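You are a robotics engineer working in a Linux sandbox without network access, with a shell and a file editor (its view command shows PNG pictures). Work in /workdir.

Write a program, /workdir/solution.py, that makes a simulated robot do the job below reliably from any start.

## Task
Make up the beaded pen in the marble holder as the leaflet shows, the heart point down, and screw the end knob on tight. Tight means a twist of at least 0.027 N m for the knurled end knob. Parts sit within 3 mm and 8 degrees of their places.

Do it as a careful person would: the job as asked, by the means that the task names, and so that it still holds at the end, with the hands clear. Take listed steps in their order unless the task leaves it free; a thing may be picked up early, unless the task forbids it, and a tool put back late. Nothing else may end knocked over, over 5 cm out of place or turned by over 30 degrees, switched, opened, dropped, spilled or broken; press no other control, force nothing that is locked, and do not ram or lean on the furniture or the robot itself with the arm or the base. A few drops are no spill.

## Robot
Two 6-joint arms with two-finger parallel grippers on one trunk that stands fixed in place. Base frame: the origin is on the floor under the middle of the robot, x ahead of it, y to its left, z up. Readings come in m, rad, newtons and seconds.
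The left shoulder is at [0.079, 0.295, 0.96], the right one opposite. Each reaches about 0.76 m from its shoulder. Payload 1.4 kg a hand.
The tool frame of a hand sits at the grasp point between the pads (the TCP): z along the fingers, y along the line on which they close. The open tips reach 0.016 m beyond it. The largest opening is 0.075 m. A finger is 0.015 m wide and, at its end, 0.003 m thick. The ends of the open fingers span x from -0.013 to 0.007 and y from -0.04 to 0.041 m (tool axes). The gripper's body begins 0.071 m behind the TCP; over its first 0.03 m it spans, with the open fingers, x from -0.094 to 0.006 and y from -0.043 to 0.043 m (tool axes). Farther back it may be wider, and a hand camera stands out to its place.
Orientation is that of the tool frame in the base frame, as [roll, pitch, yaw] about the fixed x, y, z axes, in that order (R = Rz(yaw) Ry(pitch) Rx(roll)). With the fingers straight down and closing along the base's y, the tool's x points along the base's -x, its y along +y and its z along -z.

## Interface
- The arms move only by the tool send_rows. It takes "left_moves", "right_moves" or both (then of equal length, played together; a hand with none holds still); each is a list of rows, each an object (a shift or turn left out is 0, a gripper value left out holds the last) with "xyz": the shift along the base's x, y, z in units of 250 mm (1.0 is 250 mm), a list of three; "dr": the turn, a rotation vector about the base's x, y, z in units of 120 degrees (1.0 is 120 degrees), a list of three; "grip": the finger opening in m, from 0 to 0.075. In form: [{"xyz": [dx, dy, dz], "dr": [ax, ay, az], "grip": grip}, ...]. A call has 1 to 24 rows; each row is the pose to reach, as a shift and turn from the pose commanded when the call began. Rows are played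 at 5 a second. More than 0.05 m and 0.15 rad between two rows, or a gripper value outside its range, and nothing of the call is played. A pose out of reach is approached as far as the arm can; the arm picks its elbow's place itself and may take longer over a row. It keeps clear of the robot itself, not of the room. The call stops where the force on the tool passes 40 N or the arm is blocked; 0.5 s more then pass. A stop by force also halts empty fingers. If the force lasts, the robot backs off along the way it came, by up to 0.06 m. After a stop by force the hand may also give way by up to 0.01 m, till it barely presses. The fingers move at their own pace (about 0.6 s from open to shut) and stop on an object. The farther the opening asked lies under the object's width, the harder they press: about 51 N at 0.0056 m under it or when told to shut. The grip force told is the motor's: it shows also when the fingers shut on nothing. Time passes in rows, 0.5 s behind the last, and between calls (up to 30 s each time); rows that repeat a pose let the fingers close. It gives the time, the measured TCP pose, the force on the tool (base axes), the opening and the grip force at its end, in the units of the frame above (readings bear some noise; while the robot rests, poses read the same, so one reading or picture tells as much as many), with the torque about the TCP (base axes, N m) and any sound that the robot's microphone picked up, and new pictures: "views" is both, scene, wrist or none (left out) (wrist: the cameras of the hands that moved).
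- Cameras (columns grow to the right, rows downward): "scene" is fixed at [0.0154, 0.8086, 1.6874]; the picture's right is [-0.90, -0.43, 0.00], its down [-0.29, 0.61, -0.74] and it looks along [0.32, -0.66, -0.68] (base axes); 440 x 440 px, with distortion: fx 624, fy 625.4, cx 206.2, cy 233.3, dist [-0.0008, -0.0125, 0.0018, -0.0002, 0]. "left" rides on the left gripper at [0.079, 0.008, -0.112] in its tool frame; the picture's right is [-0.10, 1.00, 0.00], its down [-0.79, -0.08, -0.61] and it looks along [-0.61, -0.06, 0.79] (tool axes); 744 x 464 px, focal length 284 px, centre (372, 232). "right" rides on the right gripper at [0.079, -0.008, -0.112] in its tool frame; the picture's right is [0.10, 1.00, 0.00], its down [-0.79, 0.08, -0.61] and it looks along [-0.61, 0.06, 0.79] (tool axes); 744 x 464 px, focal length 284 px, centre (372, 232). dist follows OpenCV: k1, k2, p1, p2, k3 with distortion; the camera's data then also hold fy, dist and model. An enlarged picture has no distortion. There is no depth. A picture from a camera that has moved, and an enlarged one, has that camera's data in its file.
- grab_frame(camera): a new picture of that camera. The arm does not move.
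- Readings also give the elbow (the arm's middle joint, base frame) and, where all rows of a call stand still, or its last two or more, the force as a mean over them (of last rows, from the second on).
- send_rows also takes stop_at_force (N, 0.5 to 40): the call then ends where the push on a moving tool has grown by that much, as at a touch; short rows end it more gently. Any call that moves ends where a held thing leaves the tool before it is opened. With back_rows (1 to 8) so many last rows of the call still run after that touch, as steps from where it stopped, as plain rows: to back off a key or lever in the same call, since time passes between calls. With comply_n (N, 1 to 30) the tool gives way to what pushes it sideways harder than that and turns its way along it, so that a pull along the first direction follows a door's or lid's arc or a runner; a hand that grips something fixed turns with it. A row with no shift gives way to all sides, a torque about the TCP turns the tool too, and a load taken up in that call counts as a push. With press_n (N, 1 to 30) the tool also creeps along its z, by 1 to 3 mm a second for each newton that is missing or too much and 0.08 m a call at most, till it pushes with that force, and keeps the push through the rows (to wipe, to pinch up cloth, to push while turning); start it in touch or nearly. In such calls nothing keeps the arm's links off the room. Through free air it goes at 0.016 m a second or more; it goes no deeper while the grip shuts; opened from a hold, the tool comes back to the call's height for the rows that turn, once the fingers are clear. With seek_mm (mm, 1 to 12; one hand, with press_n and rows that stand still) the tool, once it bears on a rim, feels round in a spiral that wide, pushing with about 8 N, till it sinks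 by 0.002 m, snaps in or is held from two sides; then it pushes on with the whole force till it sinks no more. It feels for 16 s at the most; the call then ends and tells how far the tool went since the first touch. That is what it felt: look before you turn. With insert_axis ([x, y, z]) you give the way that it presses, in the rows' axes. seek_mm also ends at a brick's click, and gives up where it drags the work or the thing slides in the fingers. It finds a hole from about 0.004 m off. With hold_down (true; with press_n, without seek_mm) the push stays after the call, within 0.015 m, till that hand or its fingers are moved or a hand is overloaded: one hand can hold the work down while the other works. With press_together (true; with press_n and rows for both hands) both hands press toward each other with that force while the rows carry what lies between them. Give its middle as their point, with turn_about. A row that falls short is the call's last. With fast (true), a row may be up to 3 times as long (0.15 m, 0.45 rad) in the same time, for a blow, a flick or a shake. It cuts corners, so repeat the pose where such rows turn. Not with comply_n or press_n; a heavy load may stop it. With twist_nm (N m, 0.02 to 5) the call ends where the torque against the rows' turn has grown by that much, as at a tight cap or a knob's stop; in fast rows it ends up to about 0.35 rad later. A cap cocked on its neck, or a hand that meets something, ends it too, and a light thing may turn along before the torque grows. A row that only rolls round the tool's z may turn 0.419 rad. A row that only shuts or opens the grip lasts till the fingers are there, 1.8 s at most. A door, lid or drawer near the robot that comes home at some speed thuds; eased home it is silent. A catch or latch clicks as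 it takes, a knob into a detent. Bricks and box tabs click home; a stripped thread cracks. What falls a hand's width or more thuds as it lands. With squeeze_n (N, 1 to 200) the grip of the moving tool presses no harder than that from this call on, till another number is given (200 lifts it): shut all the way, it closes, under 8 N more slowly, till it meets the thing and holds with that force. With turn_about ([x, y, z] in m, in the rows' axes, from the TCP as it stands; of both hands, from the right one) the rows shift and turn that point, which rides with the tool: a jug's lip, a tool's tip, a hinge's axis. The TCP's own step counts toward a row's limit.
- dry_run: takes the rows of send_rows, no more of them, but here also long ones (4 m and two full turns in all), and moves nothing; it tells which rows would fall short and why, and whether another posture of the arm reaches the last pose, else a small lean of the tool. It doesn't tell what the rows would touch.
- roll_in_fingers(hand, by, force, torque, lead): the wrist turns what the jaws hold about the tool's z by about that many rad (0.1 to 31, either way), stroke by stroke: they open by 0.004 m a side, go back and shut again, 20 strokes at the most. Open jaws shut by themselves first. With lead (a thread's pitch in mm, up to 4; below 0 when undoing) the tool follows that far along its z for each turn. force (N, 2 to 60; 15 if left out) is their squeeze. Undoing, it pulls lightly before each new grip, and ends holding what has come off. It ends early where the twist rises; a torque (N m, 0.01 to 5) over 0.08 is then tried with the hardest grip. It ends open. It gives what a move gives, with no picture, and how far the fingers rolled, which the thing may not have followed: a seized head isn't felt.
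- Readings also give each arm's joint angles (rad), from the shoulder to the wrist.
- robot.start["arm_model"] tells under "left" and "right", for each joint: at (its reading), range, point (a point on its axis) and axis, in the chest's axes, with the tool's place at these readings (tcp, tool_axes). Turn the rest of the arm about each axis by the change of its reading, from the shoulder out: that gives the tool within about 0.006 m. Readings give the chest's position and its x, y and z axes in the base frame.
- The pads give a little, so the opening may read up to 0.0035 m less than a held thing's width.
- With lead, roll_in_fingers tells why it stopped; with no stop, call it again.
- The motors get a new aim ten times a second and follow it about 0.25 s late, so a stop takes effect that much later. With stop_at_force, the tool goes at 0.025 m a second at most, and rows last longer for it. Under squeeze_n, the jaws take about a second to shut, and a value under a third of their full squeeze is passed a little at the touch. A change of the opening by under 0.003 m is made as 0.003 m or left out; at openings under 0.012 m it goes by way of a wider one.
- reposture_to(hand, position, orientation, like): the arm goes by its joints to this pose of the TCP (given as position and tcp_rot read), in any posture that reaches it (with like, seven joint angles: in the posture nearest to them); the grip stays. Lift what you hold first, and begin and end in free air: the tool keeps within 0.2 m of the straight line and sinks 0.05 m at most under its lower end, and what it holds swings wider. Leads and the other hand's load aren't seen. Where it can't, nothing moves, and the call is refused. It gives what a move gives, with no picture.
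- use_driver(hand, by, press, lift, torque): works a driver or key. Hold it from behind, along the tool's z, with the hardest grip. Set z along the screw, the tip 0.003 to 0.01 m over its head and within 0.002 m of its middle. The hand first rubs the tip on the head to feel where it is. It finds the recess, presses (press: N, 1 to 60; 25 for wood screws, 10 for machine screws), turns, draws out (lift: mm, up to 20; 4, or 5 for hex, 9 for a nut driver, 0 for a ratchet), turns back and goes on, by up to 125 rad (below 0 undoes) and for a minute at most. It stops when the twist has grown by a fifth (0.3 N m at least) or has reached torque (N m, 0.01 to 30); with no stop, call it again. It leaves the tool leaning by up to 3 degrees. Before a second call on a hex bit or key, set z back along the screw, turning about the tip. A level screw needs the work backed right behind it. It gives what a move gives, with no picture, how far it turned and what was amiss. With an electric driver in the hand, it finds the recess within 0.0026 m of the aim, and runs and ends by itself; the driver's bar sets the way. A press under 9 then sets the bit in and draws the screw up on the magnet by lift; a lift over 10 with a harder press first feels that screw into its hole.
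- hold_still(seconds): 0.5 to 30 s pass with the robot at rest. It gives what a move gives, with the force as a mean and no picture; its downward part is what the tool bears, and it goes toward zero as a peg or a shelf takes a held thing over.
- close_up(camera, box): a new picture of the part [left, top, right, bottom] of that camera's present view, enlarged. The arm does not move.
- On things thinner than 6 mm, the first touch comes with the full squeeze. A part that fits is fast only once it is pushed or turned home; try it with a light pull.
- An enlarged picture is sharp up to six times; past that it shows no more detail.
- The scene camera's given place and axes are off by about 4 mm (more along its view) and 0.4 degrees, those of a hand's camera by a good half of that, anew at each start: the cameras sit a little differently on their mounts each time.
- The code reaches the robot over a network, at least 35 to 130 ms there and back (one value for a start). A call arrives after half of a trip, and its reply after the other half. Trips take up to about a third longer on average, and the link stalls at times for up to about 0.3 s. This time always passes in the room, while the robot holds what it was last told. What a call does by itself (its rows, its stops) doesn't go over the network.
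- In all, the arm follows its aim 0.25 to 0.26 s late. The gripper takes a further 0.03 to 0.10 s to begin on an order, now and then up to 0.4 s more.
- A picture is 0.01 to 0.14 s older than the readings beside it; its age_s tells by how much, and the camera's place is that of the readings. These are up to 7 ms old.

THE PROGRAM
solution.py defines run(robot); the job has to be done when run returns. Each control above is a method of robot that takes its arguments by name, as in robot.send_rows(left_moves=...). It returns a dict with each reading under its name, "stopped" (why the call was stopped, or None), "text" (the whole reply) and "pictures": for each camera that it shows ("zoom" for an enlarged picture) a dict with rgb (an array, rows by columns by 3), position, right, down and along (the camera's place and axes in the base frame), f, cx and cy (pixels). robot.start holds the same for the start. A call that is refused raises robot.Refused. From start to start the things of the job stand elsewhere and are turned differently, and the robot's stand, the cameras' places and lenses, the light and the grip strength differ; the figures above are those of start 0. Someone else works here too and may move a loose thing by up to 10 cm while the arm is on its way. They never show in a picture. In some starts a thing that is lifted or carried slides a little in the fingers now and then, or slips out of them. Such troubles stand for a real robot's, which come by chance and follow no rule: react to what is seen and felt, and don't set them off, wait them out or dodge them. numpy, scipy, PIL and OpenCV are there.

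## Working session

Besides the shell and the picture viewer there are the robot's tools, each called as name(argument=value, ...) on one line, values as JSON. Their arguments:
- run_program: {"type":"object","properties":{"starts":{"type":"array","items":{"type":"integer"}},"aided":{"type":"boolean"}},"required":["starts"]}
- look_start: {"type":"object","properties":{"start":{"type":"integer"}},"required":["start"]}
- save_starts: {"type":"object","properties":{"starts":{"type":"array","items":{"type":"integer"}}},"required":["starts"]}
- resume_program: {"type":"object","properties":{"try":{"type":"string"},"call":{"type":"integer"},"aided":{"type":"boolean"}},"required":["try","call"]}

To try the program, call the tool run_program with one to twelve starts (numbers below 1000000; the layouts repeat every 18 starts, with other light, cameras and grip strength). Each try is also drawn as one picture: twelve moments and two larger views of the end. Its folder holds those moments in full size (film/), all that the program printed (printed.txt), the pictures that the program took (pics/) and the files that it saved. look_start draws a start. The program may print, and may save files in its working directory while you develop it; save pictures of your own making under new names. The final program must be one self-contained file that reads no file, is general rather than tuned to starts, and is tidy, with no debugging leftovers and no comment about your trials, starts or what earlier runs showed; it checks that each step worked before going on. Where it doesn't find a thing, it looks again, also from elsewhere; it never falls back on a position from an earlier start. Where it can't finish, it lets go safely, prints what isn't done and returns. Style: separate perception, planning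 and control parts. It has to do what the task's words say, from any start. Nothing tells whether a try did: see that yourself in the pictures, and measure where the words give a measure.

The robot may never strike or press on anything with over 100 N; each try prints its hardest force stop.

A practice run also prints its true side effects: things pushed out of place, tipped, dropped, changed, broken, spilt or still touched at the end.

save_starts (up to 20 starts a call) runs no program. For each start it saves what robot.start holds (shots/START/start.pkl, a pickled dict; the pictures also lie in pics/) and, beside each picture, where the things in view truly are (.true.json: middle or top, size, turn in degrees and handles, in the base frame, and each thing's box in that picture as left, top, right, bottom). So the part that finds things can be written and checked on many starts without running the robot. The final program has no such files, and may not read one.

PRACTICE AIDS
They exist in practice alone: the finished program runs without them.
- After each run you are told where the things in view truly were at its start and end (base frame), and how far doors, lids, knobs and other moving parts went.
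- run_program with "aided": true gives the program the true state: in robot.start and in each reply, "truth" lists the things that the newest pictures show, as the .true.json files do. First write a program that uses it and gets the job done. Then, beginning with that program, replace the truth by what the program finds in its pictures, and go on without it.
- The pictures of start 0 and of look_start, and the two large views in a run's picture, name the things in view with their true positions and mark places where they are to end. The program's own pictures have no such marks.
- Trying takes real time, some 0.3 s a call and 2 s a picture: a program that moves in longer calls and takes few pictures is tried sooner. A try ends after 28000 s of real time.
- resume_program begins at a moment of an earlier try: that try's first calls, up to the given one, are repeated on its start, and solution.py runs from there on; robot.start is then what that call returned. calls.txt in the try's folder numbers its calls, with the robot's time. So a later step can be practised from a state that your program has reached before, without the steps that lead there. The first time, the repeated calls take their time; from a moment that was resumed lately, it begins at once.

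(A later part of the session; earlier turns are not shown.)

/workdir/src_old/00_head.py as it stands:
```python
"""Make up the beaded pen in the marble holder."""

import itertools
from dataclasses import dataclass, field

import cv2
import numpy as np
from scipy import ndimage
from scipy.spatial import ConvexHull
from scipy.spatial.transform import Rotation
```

run_program(starts=[0,1,2,4,5,6,7,8], aided=true)

```text
start 0: the program ran to its end; ended at 1528 s after 628 calls; force stops 0; side effects: none; picture: runs/032_start0/film.png
truly, at the start (base frame, m): marble pen holder middle [0.407, 0.258, 0.762], turned -4.0 degrees; pen barrel middle [0.511, 0.178, 0.761], turned 104.0 degrees; purple bead middle [0.482, -0.14, 0.757], turned 15.0 degrees; gold spacer middle [0.397, -0.054, 0.744], turned -7.0 degrees; heart bead middle [0.437, 0.041, 0.75], turned -147.0 degrees; gold spacer middle [0.579, 0.079, 0.744], turned -62.0 degrees; green bead middle [0.388, -0.091, 0.747], turned -125.0 degrees; knurled end knob middle [0.427, 0.181, 0.748], turned -3.0 degrees; pen rest middle [0.504, 0.207, 0.75], turned -76.0 degrees; purple washi roll middle [0.454, -0.572, 0.767], turned 0.0 degrees; green washi roll middle [0.454, -0.627, 0.767], turned 0.0 degrees; roll rest middle [0.455, -0.6, 0.745], turned -90.0 degrees; washi dispenser middle [0.488, -0.27, 0.78], turned -90.0 degrees; pink washi roll middle [0.544, -0.573, 0.767], turned 0.0 degrees; roll rest middle [0.545, -0.6, 0.745], turned -90.0 degrees; bead board middle [0.479, -0.089, 0.748], turned -89.0 degrees
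truly, at the end (base frame, m): marble pen holder middle [0.407, 0.258, 0.762], turned -4.0 degrees; pen barrel middle [0.407, 0.258, 0.827], turned -10.0 degrees; purple bead middle [0.407, 0.257, 0.843], turned 49.0 degrees; gold spacer middle [0.407, 0.257, 0.854], turned 49.0 degrees; heart bead middle [0.407, 0.257, 0.868], turned 157.0 degrees; gold spacer middle [0.408, 0.258, 0.882], turned -58.0 degrees; green bead middle [0.407, 0.257, 0.893], turned -76.0 degrees; knurled end knob middle [0.407, 0.258, 0.91], turned 30.0 degrees; purple washi roll middle [0.454, -0.572, 0.767], turned 0.0 degrees; washi dispenser middle [0.488, -0.27, 0.78], turned -90.0 degrees; roll rest middle [0.455, -0.6, 0.745], turned -90.0 degrees; green washi roll middle [0.454, -0.627, 0.767], turned 0.0 degrees; pen rest middle [0.504, 0.207, 0.75], turned -76.0 degrees; pink washi roll middle [0.544, -0.573, 0.767], turned 0.0 degrees
Setback: the gold spacer does not show between the fingers
The pen is made up and its knob is tight.

start 1: the program ran to its end; ended at 1412 s after 582 calls; force stops 0; side effects: none; picture: runs/032_start1/film.png
truly, at the start (base frame, m): marble pen holder middle [0.517, 0.097, 0.762], turned 15.0 degrees; pen barrel middle [0.489, 0.246, 0.761], turned 102.0 degrees; purple bead middle [0.566, -0.082, 0.747], turned -27.0 degrees; gold spacer middle [0.376, -0.008, 0.744], turned 122.0 degrees; heart bead middle [0.391, 0.266, 0.75], turned -131.0 degrees; gold spacer middle [0.581, -0.122, 0.744], turned -163.0 degrees; green bead middle [0.415, 0.162, 0.747], turned 51.0 degrees; knurled end knob middle [0.596, 0.056, 0.748], turned 157.0 degrees; green washi roll middle [0.454, -0.578, 0.767], turned 0.0 degrees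; roll rest middle [0.455, -0.55, 0.745], turned -90.0 degrees; pen rest middle [0.483, 0.275, 0.75], turned -78.0 degrees; pink washi roll middle [0.544, -0.523, 0.767], turned 0.0 degrees; washi dispenser middle [0.487, -0.22, 0.78], turned -90.0 degrees; roll rest middle [0.545, -0.55, 0.745], turned -90.0 degrees; wooden spindle middle [0.499, -0.669, 0.76], turned 0.0 degrees; spindle rest middle [0.5, -0.675, 0.745], turned -90.0 degrees
truly, at the end (base frame, m): marble pen holder middle [0.517, 0.097, 0.762], turned 14.0 degrees; pen barrel middle [0.517, 0.097, 0.827], turned -52.0 degrees; purple bead middle [0.517, 0.098, 0.843], turned 6.0 degrees; gold spacer middle [0.516, 0.098, 0.854], turned 118.0 degrees; heart bead middle [0.516, 0.097, 0.868], turned 149.0 degrees; gold spacer middle [0.517, 0.097, 0.882], turned -85.0 degrees; green bead middle [0.517, 0.097, 0.893], turned 33.0 degrees; knurled end knob middle [0.517, 0.097, 0.91], turned 150.0 degrees; purple washi roll middle [0.454, -0.523, 0.767], turned 0.0 degrees; green washi roll middle [0.454, -0.578, 0.767], turned 0.0 degrees; roll rest middle [0.455, -0.55, 0.745], turned -90.0 degrees; pen rest middle [0.483, 0.275, 0.75], turned -78.0 degrees; washi dispenser middle [0.487, -0.22, 0.78], turned -90.0 degrees; pink washi roll middle [0.544, -0.523, 0.767], turned 0.0 degrees; roll rest middle [0.545, -0.55, 0.745], turned -90.0 degrees; wooden spindle middle [0.499, -0.669, 0.76], turned 0.0 degrees
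The pen is made up and its knob is tight.

start 2: the program ran to its end; ended at 1519 s after 622 calls; force stops 0; side effects: none; picture: runs/032_start2/film.png
truly, at the start (base frame, m): marble pen holder middle [0.602, 0.073, 0.762], turned 9.0 degrees; pen barrel middle [0.571, 0.233, 0.761], turned 120.0 degrees; purple bead middle [0.443, -0.11, 0.747], turned -104.0 degrees; gold spacer middle [0.65, 0.193, 0.744], turned -88.0 degrees; heart bead middle [0.437, 0.06, 0.75], turned 12.0 degrees; gold spacer middle [0.529, -0.005, 0.744], turned 156.0 degrees; green bead middle [0.521, 0.045, 0.747], turned -62.0 degrees; knurled end knob middle [0.488, 0.111, 0.748], turned 98.0 degrees; pen rest middle [0.556, 0.258, 0.75], turned -60.0 degrees; bead board middle [0.535, -0.11, 0.748], turned -90.0 degrees; washi dispenser middle [0.537, -0.27, 0.78], turned -90.0 degrees; leaflet middle [0.754, 0.04, 0.883], turned -90.0 degrees
truly, at the end (base frame, m): marble pen holder middle [0.602, 0.073, 0.762], turned 9.0 degrees; pen barrel middle [0.601, 0.073, 0.827], turned -56.0 degrees; purple bead middle [0.601, 0.072, 0.843], turned -113.0 degrees; gold spacer middle [0.601, 0.072, 0.882], turned -102.0 degrees; heart bead middle [0.601, 0.072, 0.868], turned -34.0 degrees; gold spacer middle [0.601, 0.072, 0.854], turned 146.0 degrees; green bead middle [0.601, 0.072, 0.893], turned -47.0 degrees; knurled end knob middle [0.601, 0.073, 0.91], turned 113.0 degrees; purple washi roll middle [0.504, -0.573, 0.767], turned 0.0 degrees; washi dispenser middle [0.537, -0.27, 0.78], turned -90.0 degrees; green washi roll middle [0.504, -0.628, 0.767], turned 0.0 degrees; roll rest middle [0.505, -0.6, 0.745], turned -90.0 degrees;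 pen rest middle [0.557, 0.259, 0.75], turned -59.0 degrees
The pen is made up and its knob is tight.

start 4: the program ran to its end; ended at 1651 s after 664 calls; force stops 0; side effects: none; picture: runs/032_start4/film.png
truly, at the start (base frame, m): marble pen holder middle [0.41, 0.158, 0.762], turned -180.0 degrees; pen barrel middle [0.56, 0.12, 0.761], turned 82.0 degrees; purple bead middle [0.461, -0.018, 0.747], turned -145.0 degrees; gold spacer middle [0.457, -0.122, 0.754], turned 150.0 degrees; heart bead middle [0.386, -0.187, 0.75], turned 38.0 degrees; gold spacer middle [0.566, -0.204, 0.744], turned 33.0 degrees; green bead middle [0.504, 0.004, 0.747], turned -23.0 degrees; knurled end knob middle [0.551, 0.003, 0.748], turned -42.0 degrees; bead board middle [0.483, -0.137, 0.748], turned -90.0 degrees; washi dispenser middle [0.487, -0.32, 0.78], turned -90.0 degrees; pen rest middle [0.564, 0.149, 0.75], turned -98.0 degrees; leaflet middle [0.685, 0.027, 0.883], turned -91.0 degrees
truly, at the end (base frame, m): marble pen holder middle [0.41, 0.158, 0.762], turned -180.0 degrees; pen barrel middle [0.41, 0.158, 0.827], turned -7.0 degrees; purple bead middle [0.41, 0.158, 0.843], turned -143.0 degrees; gold spacer middle [0.411, 0.158, 0.854], turned -175.0 degrees; heart bead middle [0.411, 0.158, 0.868], turned 34.0 degrees; gold spacer middle [0.411, 0.158, 0.882], turned 100.0 degrees; green bead middle [0.41, 0.158, 0.893], turned 22.0 degrees; knurled end knob middle [0.41, 0.158, 0.91], turned -31.0 degrees; washi dispenser middle [0.487, -0.32, 0.78], turned -90.0 degrees; purple washi roll middle [0.454, -0.623, 0.767], turned 0.0 degrees; roll rest middle [0.455, -0.65, 0.745], turned -90.0 degrees; green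 washi roll middle [0.454, -0.678, 0.767], turned 0.0 degrees; bead board middle [0.483, -0.137, 0.748], turned -90.0 degrees; pink washi roll middle [0.544, -0.623, 0.767], turned 0.0 degrees
Setback: the fingers have not got the pen barrel properly
Setback: the purple bead does not show between the fingers
The pen is made up and its knob is tight.

start 5: the program ran to its end; ended at 937 s after 402 calls; force stops 0; side effects: bp barrel on the floor; bp purple on the floor; bp spacer0 on the floor; bp heart on the floor; bp spacer1 on the floor; bp green on the floor; picture: runs/032_start5/film.png
truly, at the start (base frame, m): marble pen holder middle [0.56, 0.133, 0.762], turned -148.0 degrees; pen barrel middle [0.542, 0.291, 0.761], turned 109.0 degrees; purple bead middle [0.454, 0.002, 0.747], turned -22.0 degrees; gold spacer middle [0.438, 0.06, 0.744], turned 157.0 degrees; heart bead middle [0.61, 0.271, 0.75], turned 80.0 degrees; gold spacer middle [0.458, 0.245, 0.744], turned 17.0 degrees; green bead middle [0.636, 0.032, 0.747], turned -23.0 degrees; knurled end knob middle [0.459, 0.135, 0.748], turned 33.0 degrees; pen rest middle [0.532, 0.319, 0.75], turned -71.0 degrees; washi dispenser middle [0.538, -0.17, 0.78], turned -90.0 degrees; bead board middle [0.535, -0.01, 0.748], turned -90.0 degrees; leaflet middle [0.754, 0.14, 0.883], turned -90.0 degrees
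truly, at the end (base frame, m): marble pen holder middle [0.56, 0.133, 0.762], turned -148.0 degrees; pen barrel middle [0.31, -0.035, 0.007], turned 148.0 degrees; purple bead middle [0.32, -0.019, 0.007], turned -33.0 degrees; gold spacer middle [0.326, -0.01, 0.006], turned -34.0 degrees; heart bead middle [0.334, 0.002, 0.006], turned 147.0 degrees; gold spacer middle [0.341, 0.014, 0.007], turned 146.0 degrees; green bead middle [0.348, 0.023, 0.008], turned -32.0 degrees; knurled end knob middle [0.357, 0.037, 0.007], turned -34.0 degrees; purple washi roll middle [0.504, -0.472, 0.767], turned 0.0 degrees; green washi roll middle [0.504, -0.527, 0.767], turned 0.0 degrees; roll rest middle [0.505, -0.5, 0.745], turned -90.0 degrees; pen rest middle [0.532, 0.319, 0.75], turned -71.0 degrees; pink washi roll middle [0.594, -0.473, 0.767], turned 0.0 degrees
Setback: the left arm cannot reach there
Setback: the pen is not where it stood
Setback: the pen is not where it stood
Not done: the end knob is not in place; the knob is not tight

start 6: the program ran to its end; ended at 1224 s after 553 calls; force stops 0; side effects: none; picture: runs/032_start6/film.png
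truly, at the start (base frame, m): marble pen holder middle [0.503, 0.098, 0.762], turned 177.0 degrees; pen barrel middle [0.503, 0.236, 0.761], turned 70.0 degrees; purple bead middle [0.439, -0.073, 0.757], turned 126.0 degrees; gold spacer middle [0.453, -0.016, 0.754], turned -155.0 degrees; heart bead middle [0.419, 0.327, 0.75], turned -40.0 degrees; gold spacer middle [0.544, -0.021, 0.744], turned 28.0 degrees; green bead middle [0.386, 0.084, 0.747], turned 104.0 degrees; knurled end knob middle [0.414, 0.038, 0.748], turned -47.0 degrees; bead board middle [0.451, -0.077, 0.748], turned -94.0 degrees; pen rest middle [0.513, 0.264, 0.75], turned -110.0 degrees; washi dispenser middle [0.488, -0.22, 0.78], turned -90.0 degrees; leaflet middle [0.674, 0.141, 0.883], turned -82.0 degrees
truly, at the end (base frame, m): marble pen holder middle [0.563, 0.04, 0.762], turned -178.0 degrees; pen barrel middle [0.564, 0.042, 0.827], turned 1.0 degrees; purple bead middle [0.563, 0.042, 0.843], turned 116.0 degrees; gold spacer middle [0.565, 0.043, 0.882], turned -144.0 degrees; heart bead middle [0.565, 0.043, 0.868], turned -32.0 degrees; gold spacer middle [0.564, 0.042, 0.854], turned -32.0 degrees; green bead middle [0.565, 0.044, 0.893], turned 98.0 degrees; knurled end knob middle [0.565, 0.044, 0.913], turned -35.0 degrees; purple washi roll middle [0.454, -0.522, 0.767], turned 0.0 degrees; green washi roll middle [0.454, -0.577, 0.767], turned 0.0 degrees; roll rest middle [0.455, -0.55, 0.745], turned -90.0 degrees; washi dispenser middle [0.488, -0.22, 0.78], turned -90.0 degrees; pen rest middle [0.513, 0.264, 0.75], turned -110.0 degrees; pink washi roll middle [0.544, -0.523, 0.767], turned 0.0 degrees; roll rest middle [0.545, -0.55, 0.745], turned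 -90.0 degrees; wooden spindle middle [0.499, -0.669, 0.76], turned 0.0 degrees
Setback: the holder's socket does not show
Setback: the knob does not go onto the rod
Setback: the end knob sticks on the rod
Not done: the end knob is not in place; the knob is not tight

start 7: the program ran to its end; ended at 501 s after 183 calls; force stops 0; side effects: none; picture: runs/032_start7/film.png
truly, at the start (base frame, m): marble pen holder middle [0.546, -0.025, 0.762], turned -69.0 degrees; pen barrel middle [0.537, 0.163, 0.761], turned 125.0 degrees; purple bead middle [0.425, -0.029, 0.747], turned 131.0 degrees; gold spacer middle [0.424, 0.044, 0.744], turned 38.0 degrees; heart bead middle [0.366, -0.129, 0.75], turned 56.0 degrees; gold spacer middle [0.48, 0.062, 0.744], turned 120.0 degrees; green bead middle [0.568, -0.18, 0.747], turned 85.0 degrees; knurled end knob middle [0.515, -0.156, 0.747], turned -78.0 degrees; bead board middle [0.457, -0.169, 0.748], turned -80.0 degrees; washi dispenser middle [0.487, -0.32, 0.78], turned -90.0 degrees; pen rest middle [0.521, 0.187, 0.75], turned -55.0 degrees
truly, at the end (base frame, m): marble pen holder middle [0.546, -0.025, 0.762], turned -69.0 degrees; pen barrel middle [0.469, 0.18, 0.745], turned 122.0 degrees; purple bead middle [0.425, -0.029, 0.747], turned 131.0 degrees; gold spacer middle [0.424, 0.044, 0.744], turned 38.0 degrees; heart bead middle [0.366, -0.129, 0.75], turned 56.0 degrees; gold spacer middle [0.48, 0.062, 0.744], turned 120.0 degrees; green bead middle [0.568, -0.18, 0.747], turned 85.0 degrees; knurled end knob middle [0.515, -0.156, 0.747], turned -78.0 degrees; washi dispenser middle [0.487, -0.32, 0.78], turned -90.0 degrees; purple washi roll middle [0.454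, -0.623, 0.767], turned 0.0 degrees; bead board middle [0.457, -0.169, 0.748], turned -80.0 degrees; roll rest middle [0.455, -0.65, 0.745], turned -90.0 degrees; green washi roll middle [0.454, -0.678, 0.767], turned 0.0 degrees; pen rest middle [0.521, 0.187, 0.75], turned -55.0 degrees
Setback: the holder is not where it stood
Setback: the pen barrel cannot be brought to its place as it is held
Setback: the pen barrel is not where it lay
Not done: the pen barrel is not in place; the purple bead is not in place; the gold spacer is not in place; the heart bead is not in place; the gold spacer is not in place; the green bead is not in place; the end knob is not in place; the knob is not tight

start 8: the program ran to its end; ended at 815 s after 344 calls; force stops 0; side effects: none; picture: runs/032_start8/film.png
truly, at the start (base frame, m): marble pen holder middle [0.521, 0.175, 0.762], turned 93.0 degrees; pen barrel middle [0.519, 0.352, 0.761], turned 94.0 degrees; purple bead middle [0.397, -0.06, 0.747], turned 52.0 degrees; gold spacer middle [0.405, -0.01, 0.744], turned 88.0 degrees; heart bead middle [0.398, 0.244, 0.75], turned -94.0 degrees; gold spacer middle [0.507, 0.082, 0.754], turned -28.0 degrees; green bead middle [0.407, 0.065, 0.747], turned 42.0 degrees; knurled end knob middle [0.402, 0.137, 0.748], turned -38.0 degrees; washi dispenser middle [0.487, -0.12, 0.78], turned -90.0 degrees; bead board middle [0.499, 0.035, 0.748], turned -101.0 degrees; pen rest middle [0.517, 0.381, 0.75], turned -86.0 degrees; leaflet middle [0.681, 0.213, 0.883], turned -88.0 degrees
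truly, at the end (base frame, m): marble pen holder middle [0.521, 0.175, 0.762], turned 93.0 degrees; pen barrel middle [0.523, 0.173, 0.827], turned -27.0 degrees; purple bead middle [0.445, 0.215, 0.747], turned -51.0 degrees; gold spacer middle [0.405, -0.01, 0.744], turned 88.0 degrees; heart bead middle [0.398, 0.244, 0.75], turned -94.0 degrees; gold spacer middle [0.507, 0.082, 0.754], turned -28.0 degrees; green bead middle [0.407, 0.065, 0.747], turned 42.0 degrees; knurled end knob middle [0.402, 0.137, 0.748], turned -38.0 degrees; purple washi roll middle [0.454, -0.423, 0.767], turned 0.0 degrees; green washi roll middle [0.454, -0.478, 0.767], turned 0.0 degrees; roll rest middle [0.455, -0.45, 0.745], turned -90.0 degrees; pen rest middle [0.517, 0.381, 0.75], turned -86.0 degrees; pink washi roll middle [0.544, -0.423, 0.767], turned 0.0 degrees; wooden spindle middle [0.499, -0.569, 0.76], turned 0.0 degrees; roll rest middle [0.545, -0.45, 0.745], turned -90.0 degrees; spindle rest middle [0.5, -0.575, 0.745], turned -90.0 degrees
Setback: the purple bead does not show between the fingers
Setback: the purple bead does not go onto the rod
Setback: the purple bead does not show between the fingers
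Not done: the purple bead is not in place; the gold spacer is not in place; the heart bead is not in place; the gold spacer is not in place; the green bead is not in place; the end knob is not in place; the knob is not tight
```

```bash
cd /workdir; ls; wc -l src/*.py; cat build.sh; cat solution.py; ls runs | tail -20
```

```text
a.png
b.png
build.sh
cache
dev
pics
runs
scenes0.png
scenes1.png
shots
solution.py
src
src_old
start0
tab.py
    22 src/00_head.py
   148 src/10_geometry.py
   123 src/15_shapes.py
   151 src/17_obstacles.py
   196 src/20_calib.py
   187 src/30_fit.py
   282 src/32_survey.py
   166 src/35_locate.py
   202 src/40_plan.py
   252 src/45_grasp.py
   201 src/50_control.py
   116 src/55_crew.py
    74 src/57_screw.py
   335 src/60_job.py
  2455 total
#!/bin/bash
cd /workdir
python3 - "$@" <<'P'
import glob,sys
parts=[open(f).read().strip('\n') for f in sorted(glob.glob('src/*.py'))]
open('dev/lib.py','w').write('\n\n\n'.join(parts)+'\n')
P
import sys
sys.path.insert(0,'/workdir/dev')
import devrun
def run(robot):
    devrun.go(robot)
023_start3
024_start3
025_start3
026_start3
027_start3
028_start3
029_start0
029_start1
029_start2
029_start4
030_start2
031_start2
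032_start0
032_start1
032_start2
032_start4
032_start5
032_start6
032_start7
032_start8
```

```bash
cd /workdir; cat src/00_head.py src/10_geometry.py src/15_shapes.py src/17_obstacles.py
```

```text
"""Make up the beaded pen in the marble holder.

The hand cameras first calibrate both arms and map the table. Then one hand fetches each part while the
other hand's camera watches from the side, so that the part can be lined up with the socket or the rod.
"""

import copy
import functools
import itertools
from dataclasses import dataclass, field, replace

import cv2
import numpy as np
from scipy import ndimage
from scipy.sparse.csgraph import dijkstra
from scipy.spatial import ConvexHull
from scipy.spatial.distance import cdist
from scipy.spatial.transform import Rotation


class Setback(Exception):
    """A step did not work out; a fresh look at the table may mend it."""
# =============================================================================
# Geometry
# =============================================================================

UP = np.array([0.0, 0.0, 1.0])
MOVING_JOINTS = [0, 1, 3, 4, 5, 6]      # the readings list a seventh joint that is fixed


def unit(v):
    v = np.asarray(v, float)
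    return v / np.maximum(np.linalg.norm(v, axis=-1, keepdims=True), 1e-12)


def norm(v):
    return np.linalg.norm(v, axis=-1)


def rot(vector):
    """Rotation matrix (or matrices) of a rotation vector."""
    vector = np.array(vector, float)
    return Rotation.from_rotvec(vector.reshape(-1, 3)).as_matrix().reshape(vector.shape + (3,))


def rotvec(matrix):
    return Rotation.from_matrix(np.reshape(matrix, (-1, 3, 3))).as_rotvec().reshape(np.shape(matrix)[:-1])


def spin(yaw):
    """Rotation (or rotations) about the upright."""
    return rot(np.multiply.outer(yaw, UP))


def apply(R, v):
    """Each vector turned by its rotation."""
    return np.einsum("...ij,...j->...i", R, v)


def wrap(angle, period=2 * np.pi):
    return (angle + period / 2) % period - period / 2


def heading(v):
    return np.arctan2(v[..., 1], v[..., 0])


def level(angle):
    """Horizontal unit vector with that heading."""
    return np.stack([np.cos(angle), np.sin(angle), np.zeros_like(angle)], axis=-1)


def angle_between(a, b):
    return np.arccos(np.clip(np.sum(unit(a) * unit(b), axis=-1), -1, 1))


def turn_onto(a, b):
    """The smallest rotation that takes direction a to direction b."""
    axis = np.cross(a, b)
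    if norm(axis) < 1e-9:
        axis = frame_around(a)[:, 0]
    return rot(unit(axis) * angle_between(a, b))


def frame_around(axis):
    """A right-handed frame whose third column is the axis."""
    z = unit(axis)
    x = unit(np.cross([0.0, 1.0, 0.0] if abs(z[1]) < 0.9 else [1.0, 0.0, 0.0], z))
    return np.column_stack([x, np.cross(z, x), z])


def tool_rotation(yaw, tilt):
    """Fingers down with the camera behind, then tipped forward by tilt and headed along yaw."""
    return spin(yaw) @ rot(np.multiply.outer(tilt, [0, -1, 0])) @ np.diag([-1.0, 1.0, -1.0])


def combinations_of(*lists):
    """Arrays that run through every combination of the lists' items together."""
    picks = np.indices([len(items) for items in lists]).reshape(len(lists), -1)
    return [np.asarray(items)[pick] for items, pick in zip(lists, picks)]


def nearest_point(origins, directions):
    """The point that lies closest to all the given rays."""
    across = np.eye(3) - directions[:, :, None] * directions[:, None, :]
    return np.linalg.solve(across.sum(0) + 1e-12 * np.eye(3), np.einsum("nij,nj->i", across, origins))


class Chain:
    """Kinematics of one arm; every method takes a batch of joint vectors."""

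    def __init__(self, start, side):
        model = start["arm_model"][side]
        origin, axes = np.array(start["chest position"]), np.array(start["chest axes"])
        self.rest = np.array(model["at"])[MOVING_JOINTS]
        self.limits = np.array(model["range"])[MOVING_JOINTS]
        self.points = np.array(model["point"])[MOVING_JOINTS] @ axes + origin
        self.axes = unit(np.array(model["axis"])[MOVING_JOINTS] @ axes)
        self.tcp = np.array(model["tcp"]) @ axes + origin
        self.tool = rot(rotvec((np.array(model["tool_axes"]) @ axes).T))
        self.cross = np.cross(np.eye(3), self.axes[:, None, :])

    def forward(self, q):
        """TCP, tool rotation, joint points and joint axes."""
        turn = (np.asarray(q) - self.rest)[..., None, None]
        turns = np.eye(3) + np.sin(turn) * self.cross + (1 - np.cos(turn)) * (self.cross @ self.cross)
        R = np.broadcast_to(np.eye(3), turn.shape[:-3] + (3, 3))
        shift = np.zeros(turn.shape[:-3] + (3,))
        points, axes = [], []
        for j in range(6):
            points.append(R @ self.points[j] + shift)
            axes.append(R @ self.axes[j])
            R = R @ turns[..., j, :, :]
            shift = points[-1] - R @ self.points[j]
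        return R @ self.tcp + shift, R @ self.tool, np.stack(points, -2), np.stack(axes, -2)

    def pose(self, q):
        return self.forward(q)[:2]

    def jacobian(self, q):
        """TCP, tool rotation, and how the joints shift and turn the tool."""
        p, R, points, axes = self.forward(q)
        columns = np.concatenate([np.cross(axes, p[..., None, :] - points), axes], -1)
        return p, R, np.swapaxes(columns, -1, -2)

    def inverse(self, p, R, seed=None):
        """Joints for tool poses with the elbow up, and whether each pose is reached."""
        p = np.asarray(p, float)
        if seed is None:
            seed = np.zeros(p.shape[:-1] + (6,)) + [0.0, 0.5, 1.5, 0.7, np.pi / 2, 0.0]
            swing = heading(p - self.points[0]) - heading(self.points[3] - self.points[0])
            seed[..., 0] = self.rest[0] + swing * self.axes[0, 2]
        shape = p.shape[:-1]
        q = np.array(np.broadcast_to(seed, shape + (6,))).reshape(-1, 6)
        p, R = p.reshape(-1, 3), np.broadcast_to(R, shape + (3, 3)).reshape(-1, 3, 3)
        busy, misses = np.arange(len(p)), np.full(len(p), np.inf)
        for attempt in range(30):
            at, turned, jacobian = self.jacobian(q[busy])
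            error = np.hstack([p[busy] - at, 0.3 * rotvec(R[busy] @ np.swapaxes(turned, 1, 2))])
            gaining = (norm(error) > 1e-6) & ((norm(error) < 0.95 * misses[busy]) | (attempt < 8))
            misses[busy] = norm(error)
            busy, error, jacobian = busy[gaining], error[gaining], jacobian[gaining] * np.repeat([1, 0.3], 3)[:, None]
            if not len(busy):
                break
            transposed = np.swapaxes(jacobian, 1, 2)
            damping = (1e-8 + 0.02 * np.sum(error ** 2, 1))[:, None, None] * np.eye(6)
            step = np.linalg.solve(transposed @ jacobian + damping, transposed @ error[..., None])[..., 0]
            step /= np.maximum(1.0, np.abs(step).max(1, keepdims=True) / 0.5)
            q[busy] = np.clip(q[busy] + step, self.limits[:, 0] - 0.2, self.limits[:, 1] + 0.2)
        return q.reshape(shape + (6,)), misses.reshape(shape) < 1e-4
# =============================================================================
# Shapes of the parts, the hand and the things around them
# =============================================================================


def turned_solid(profile, sides=48):
    """Points on a solid of revolution about z, from (radius, z) pairs in mm."""
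    ring = level(np.arange(sides) * 2 * np.pi / sides)
    return np.vstack([radius * ring + z * UP for radius, z in profile]) / 1000


def dome(radius, base, rise, angles):
    return [(radius * np.cos(a), base + rise * np.sin(a)) for a in np.radians(angles)]


def heart_lobe(sign):
    """One convex half of the heart, whose faces look along y."""
    rim = np.array([(0, -10), (4.5, -10), (9.3, -5.0), (12.3, -0.5), (13, 3.5), (12.3, 6.8), (9.8, 9.3),
                    (6.3, 10), (2.8, 8.9), (0, 6.3)])
    face = rim + (rim[:, :1] > 0) * unit((5, 1) - rim) * 1.0
    return np.array([(sign * x, side * y, z) for outline, y in ((rim, 4.3), (face, 5.5))
                     for x, z in outline for side in (1, -1)]) / 1000


def barrel_pieces(foot=-64, rod_foot=9):
    """The barrel's six-sided body, collar and rod; foot and rod_foot tell in mm where they begin to show."""
    body = turned_solid([(4.6 if foot == -64 else 5.77, foot), (5.77, foot + 2), (5.77, 5)], 6)[:, [1, 0, 2]]
    return (("pink", body), ("gold", turned_solid([(5.5, 5), (5.5, 9)], 24)),
            ("gold", turned_solid([(1.3, rod_foot), (1.3, 78.4), (0.7, 79)], 16)))


def all_round(width, height=0.0):
    return tuple((angle, width, height, 0.0) for angle in range(0, 360, 15))


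@dataclass(frozen=True, eq=False)
class Kind:
    """A sort of part. Its frame has z along the bore, pointing up in the finished pen."""

    name: str
    pieces: tuple           # convex pieces of its outline, as (colour, points)
    height: float
    squeeze: float          # N
    grips: tuple            # (hand's heading in degrees, width between the pads, height on the part, drawback)
    rests: tuple            # ways to lie, as (turn from upright, degrees of yaw after which it looks the same)
    tilts: tuple = tuple(range(-30, 80, 5))     # degrees by which a hand may lean against the bore
    reversible: bool = False
    soft: bool = False

    @property
    def colour(self):
        return self.pieces[0][0]

    @property
    def points(self):
        return np.vstack([points for _, points in self.pieces])

    @property
    def is_ball(self):
        return self.pieces[0][1] is BALL


UPRIGHT, ON_SIDE = (0, 0, 0), (0, np.pi / 2, 0)
BALL = turned_solid(dome(8, 0, 8, np.linspace(-61, 61, 15)))
PURPLE = Kind("purple bead", (("purple", BALL),), 0.014, 3, all_round(0.016), ((UPRIGHT, 0),),
              reversible=True, soft=True)
GREEN = replace(PURPLE, name="green bead", pieces=(("green", BALL),))
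SPACER = Kind("gold spacer", (("gold", turned_solid([(3.3, -4), (6.85, -2.3), (6.85, 2.3), (3.3, 4)])),),
              0.008, 5, all_round(0.014), ((UPRIGHT, 0), (ON_SIDE, 180)), reversible=True)
HEART = Kind("heart bead", (("red", heart_lobe(1)), ("red", heart_lobe(-1))), 0.020, 3,
             ((0, 0.011, 0.0, 0.0), (180, 0.011, 0.0, 0.0), (90, 0.026, 0.0035, 0.6), (270, 0.026, 0.0035, 0.6)),
             ((UPRIGHT, 180), ((np.pi / 2, 0, 0), 360), ((0, 0.88, 0), 360), ((np.pi, 0, 0), 180)), soft=True)
KNOB = Kind("end knob", (("gold", turned_solid([(6.3, -8), (6.9, -7.4)] + dome(6.9, 1.5, 6.5, range(0, 90, 11)))),),
            0.016, 5, all_round(0.014, -0.003), ((UPRIGHT, 0), (ON_SIDE, 360)))
BARREL = Kind("pen barrel", barrel_pieces() + (("gold", turned_solid([(0.6, -79), (4.0, -64)], 24)),), 0.158, 25,
              tuple((angle, 0.010 if angle % 60 else 0.0115, -0.031, 0.0) for angle in range(0, 360, 30)),
              ((ON_SIDE, 360),), tilts=(60, 65, 70))
BEADS = (PURPLE, SPACER, HEART, SPACER, GREEN)      # from the collar up, as the leaflet shows them

PINK_MIDDLE, COLLAR_TOP, ROD_TOP = -0.0295, 0.009, 0.079     # in the barrel's frame
HOLDER_RADIUS, HOLDER_HEIGHT, SOCKET_DEPTH = 0.040, 0.044, 0.036
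MOUTH_LEVEL, KNOB_SEAT = SOCKET_DEPTH - ROD_TOP, 0.083      # likewise, once the pen stands in the holder
HOLDER = turned_solid([(42, 2), (42, -44)])         # about the socket's mouth, a little enlarged


def stack_top(count):
    """Height in the barrel's frame up to which so many beads fill the rod."""
    return COLLAR_TOP + sum(kind.height for kind in BEADS[:count])


def seat_of(kind, count):
    """Height in the barrel's frame at which a part's middle comes to rest over so many beads."""
    return KNOB_SEAT + 0.002 if kind is KNOB else stack_top(count) + kind.height / 2


def pen_pieces(count):
    """What shows of the pen in the holder with so many beads on. The heart spins freely, so it only hides things."""
    pieces = barrel_pieces(1000 * MOUTH_LEVEL, 1000 * stack_top(count))
    for k, kind in enumerate(BEADS[:count]):
        colour, points = (None, turned_solid([(6, -10), (13, 0), (13, 10)], 16)) if kind is HEART else kind.pieces[0]
        pieces += ((colour, points + (stack_top(k) + kind.height / 2) * UP),)
    return pieces


PAD_DEPTHS = (0.010, 0.011, 0.012, 0.013, 0.0138, 0.0145, 0.0152)      # along the tool's z, where the pads may hold


def hand_pieces(opening):
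    """The fingers and the body of a hand, as convex point sets in its tool frame."""
    def slab(stations):
        return np.array([(x, y, z) for z, back, front, inner, outer in stations
                         for x in (back, front) for y in (inner, outer)]) / 1000

    stations = [(17, -5, 7, 0, 3), (-3, -23, 7, 0, 7), (-33, -50, 7, 0, 22), (-52, -94, 7, 0, 28)]
    finger = [slab(pair) for pair in zip(stations, stations[1:])]
    fingers = [(piece + [0, opening / 2, 0]) * [1, side, 1] for side in (1, -1) for piece in finger]
    rail = slab([(-56, -94, 7, -46, 46), (-88, -94, 7, -46, 46)])
    motor = turned_solid([(31, -88), (31, -200)], 8) + [-0.044, 0, 0]
    return fingers + [rail, motor]


def fingertips(opening):
    return np.array([(x, side * (opening / 2 + 0.003), 0.017) for x in (-0.005, 0.007) for side in (1, -1)])
def box_points(length, width, bottom, top):
    return np.array([(x * length / 2, y * width / 2, z)
                     for z in (bottom, top) for x, y in ((1, 1), (-1, 1), (-1, -1), (1, -1))])


BOARD = box_points(0.136, 0.100, 0.0, 0.010)
BOARD_PEGS = np.array([(x, y, 0.017) for x in (-0.046, 0.0, 0.046) for y in (-0.028, 0.028)])
REST_HEIGHT, REST_BED, DISPENSER_HEIGHT = 0.020, 0.009, 0.082      # REST_BED: from the barrel down to the rest's plate
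FAR = 0.04                                                          # larger gaps are not told apart


@dataclass(eq=False)
class Block:
    """An upright obstacle over a convex footprint, given by its corners and a rounding radius."""

    corners: np.ndarray
    radius: float
    top: float

    def aside(self, points):
        """Level distance of each point from the footprint; below zero inside."""
        corners = np.atleast_2d(self.corners) @ np.array([1, 1j, 0])[:self.corners.shape[-1]]
        offsets = (points[..., 0] + 1j * points[..., 1])[..., None] - corners
        sides = np.roll(corners, -1) - corners
        shares = offsets * sides.conj() / np.maximum(np.abs(sides) ** 2, 1e-12)
        inside = (shares.imag > 0).all(-1) | (shares.imag < 0).all(-1)
        return np.abs(offsets - shares.real.clip(0, 1) * sides).min(-1) * np.where(inside, -1, 1) - self.radius

    def gap(self, points, radii=0.0):
        """Distance of each point or sphere from the block; below zero inside."""
        corners, margin = np.atleast_2d(self.corners), self.radius + radii + FAR
        near = points[..., 2] < self.top + radii + FAR
        for k in (0, 1):
            near &= (points[..., k] > corners[:, k].min() - margin) & (points[..., k] < corners[:, k].max() + margin)
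        aside, above = self.aside(points[near]), points[near][:, 2] - self.top
        gaps = np.full(points.shape[:-1], np.inf)
        gaps[near] = np.where((aside > 0) & (above > 0), np.hypot(aside, above), np.maximum(aside, above))
        return np.minimum(gaps - radii, FAR)


@dataclass(eq=False)
class Wall:
    """A sheet and all that is behind it."""

    middle: np.ndarray
    normal: np.ndarray
    half_width: float = np.inf

    def gap(self, points, radii=0.0):
        along = unit(np.cross(self.normal, UP))
        beside = np.abs(points @ along - self.middle @ along) - self.half_width
        return np.maximum(points @ self.normal - self.middle @ self.normal, beside) - radii


@dataclass(eq=False)
class Part:
    """A part and where it is. While it is only sighted, its kind is a guess from its colour."""

    kind: Kind
    p: np.ndarray
    R: np.ndarray = field(default_factory=lambda: np.eye(3))
    identified: bool = False

    @property
    def points(self):
        return self.p + self.kind.points @ self.R.T

    @property
    def axis(self):
        return self.R[:, 2]

    @property
    def foot(self):
        return self.points[:, 2].min()

    def at(self, height):
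        """The point on its axis at that height in its own frame."""
        return self.p + height * self.axis

    def as_sighting(self):
        return Part(BARREL, self.at(PINK_MIDDLE), self.R) if self.kind is BARREL else Part(self.kind, self.p)

    @property
    def block(self):
        points = self.points
        if self.kind is BARREL:
            return Block(np.array([self.at(-ROD_TOP), self.at(ROD_TOP)]), 0.006, points[:, 2].max())
        doubt = 0.0 if self.identified else 0.004
        return Block(self.p, norm((points - self.p)[:, :2]).max() + doubt, points[:, 2].max() + doubt)


def standing_pen(mouth):
    return Part(BARREL, mouth - MOUTH_LEVEL * UP)


@dataclass(eq=False)
class Load:
    """A part in a hand: its place and turn in the tool frame, and the hand's turn when it was picked up."""

    kind: Kind
    offset: np.ndarray
    turn: np.ndarray
    width: float
    picked_with: np.ndarray

    def part(self, p, R):
        return Part(self.kind, p + R @ self.offset, R @ self.turn, True)

    def tool_pose(self, p, R):
        """The pose (or poses) of the tool that gives the part this pose."""
        tool = R @ self.turn.T
        return p - tool @ self.offset, tool

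    @property
    def overhang(self):
        """How far the fingertips reach past the part's lower end."""
        return max(0.0, -((fingertips(self.width) - self.offset) @ self.turn[:, 2]).min() - self.kind.height / 2)


@dataclass(eq=False)
class Scene:
    """What is known of the table."""

    table: float
    walls: list
    blocks: list = field(default_factory=list)
    bare: np.ndarray = None         # mask of the free table on the grid
    holder: np.ndarray = None       # the socket's mouth
    socket_yaw: float = None        # the heading of one of its flats
    parts: list = field(default_factory=list)
    pen: Part = None                # the barrel, once it stands in the holder
    soundings: list = field(default_factory=list)       # points measured on the table's top

    def obstacles(self, without=()):
        things = self.walls + self.blocks + [part.block for part in self.parts if part not in without]
        if self.holder is not None:
            things.append(Block(self.holder, HOLDER_RADIUS + 0.002, self.holder[2]))
        if self.pen and self.pen not in without:
            things.append(Block(self.pen.at(0.04), 0.014, self.pen.at(ROD_TOP + KNOB.height)[2]))
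        return [thing for thing in things if thing not in without]

    def table_at(self, point):
        """The table's height as measured near a place."""
        soundings = np.array(self.soundings + [np.r_[self.holder[:2], self.table]])
        return np.average(soundings[:, 2], weights=1 / (norm((soundings - point)[:, :2]) + 0.03) ** 2)

    def support(self, part):
        """The block on which a part lies, or None for the table."""
        under = [block for block in self.blocks if block.corners.ndim > 1 and block.aside(part.at(
            part.kind.grips[0][2])) < 0 and part.foot > (self.table + min(block.top, self.table + 0.014)) / 2]
        return min(under, key=lambda block: abs(block.top - part.foot), default=None)
```

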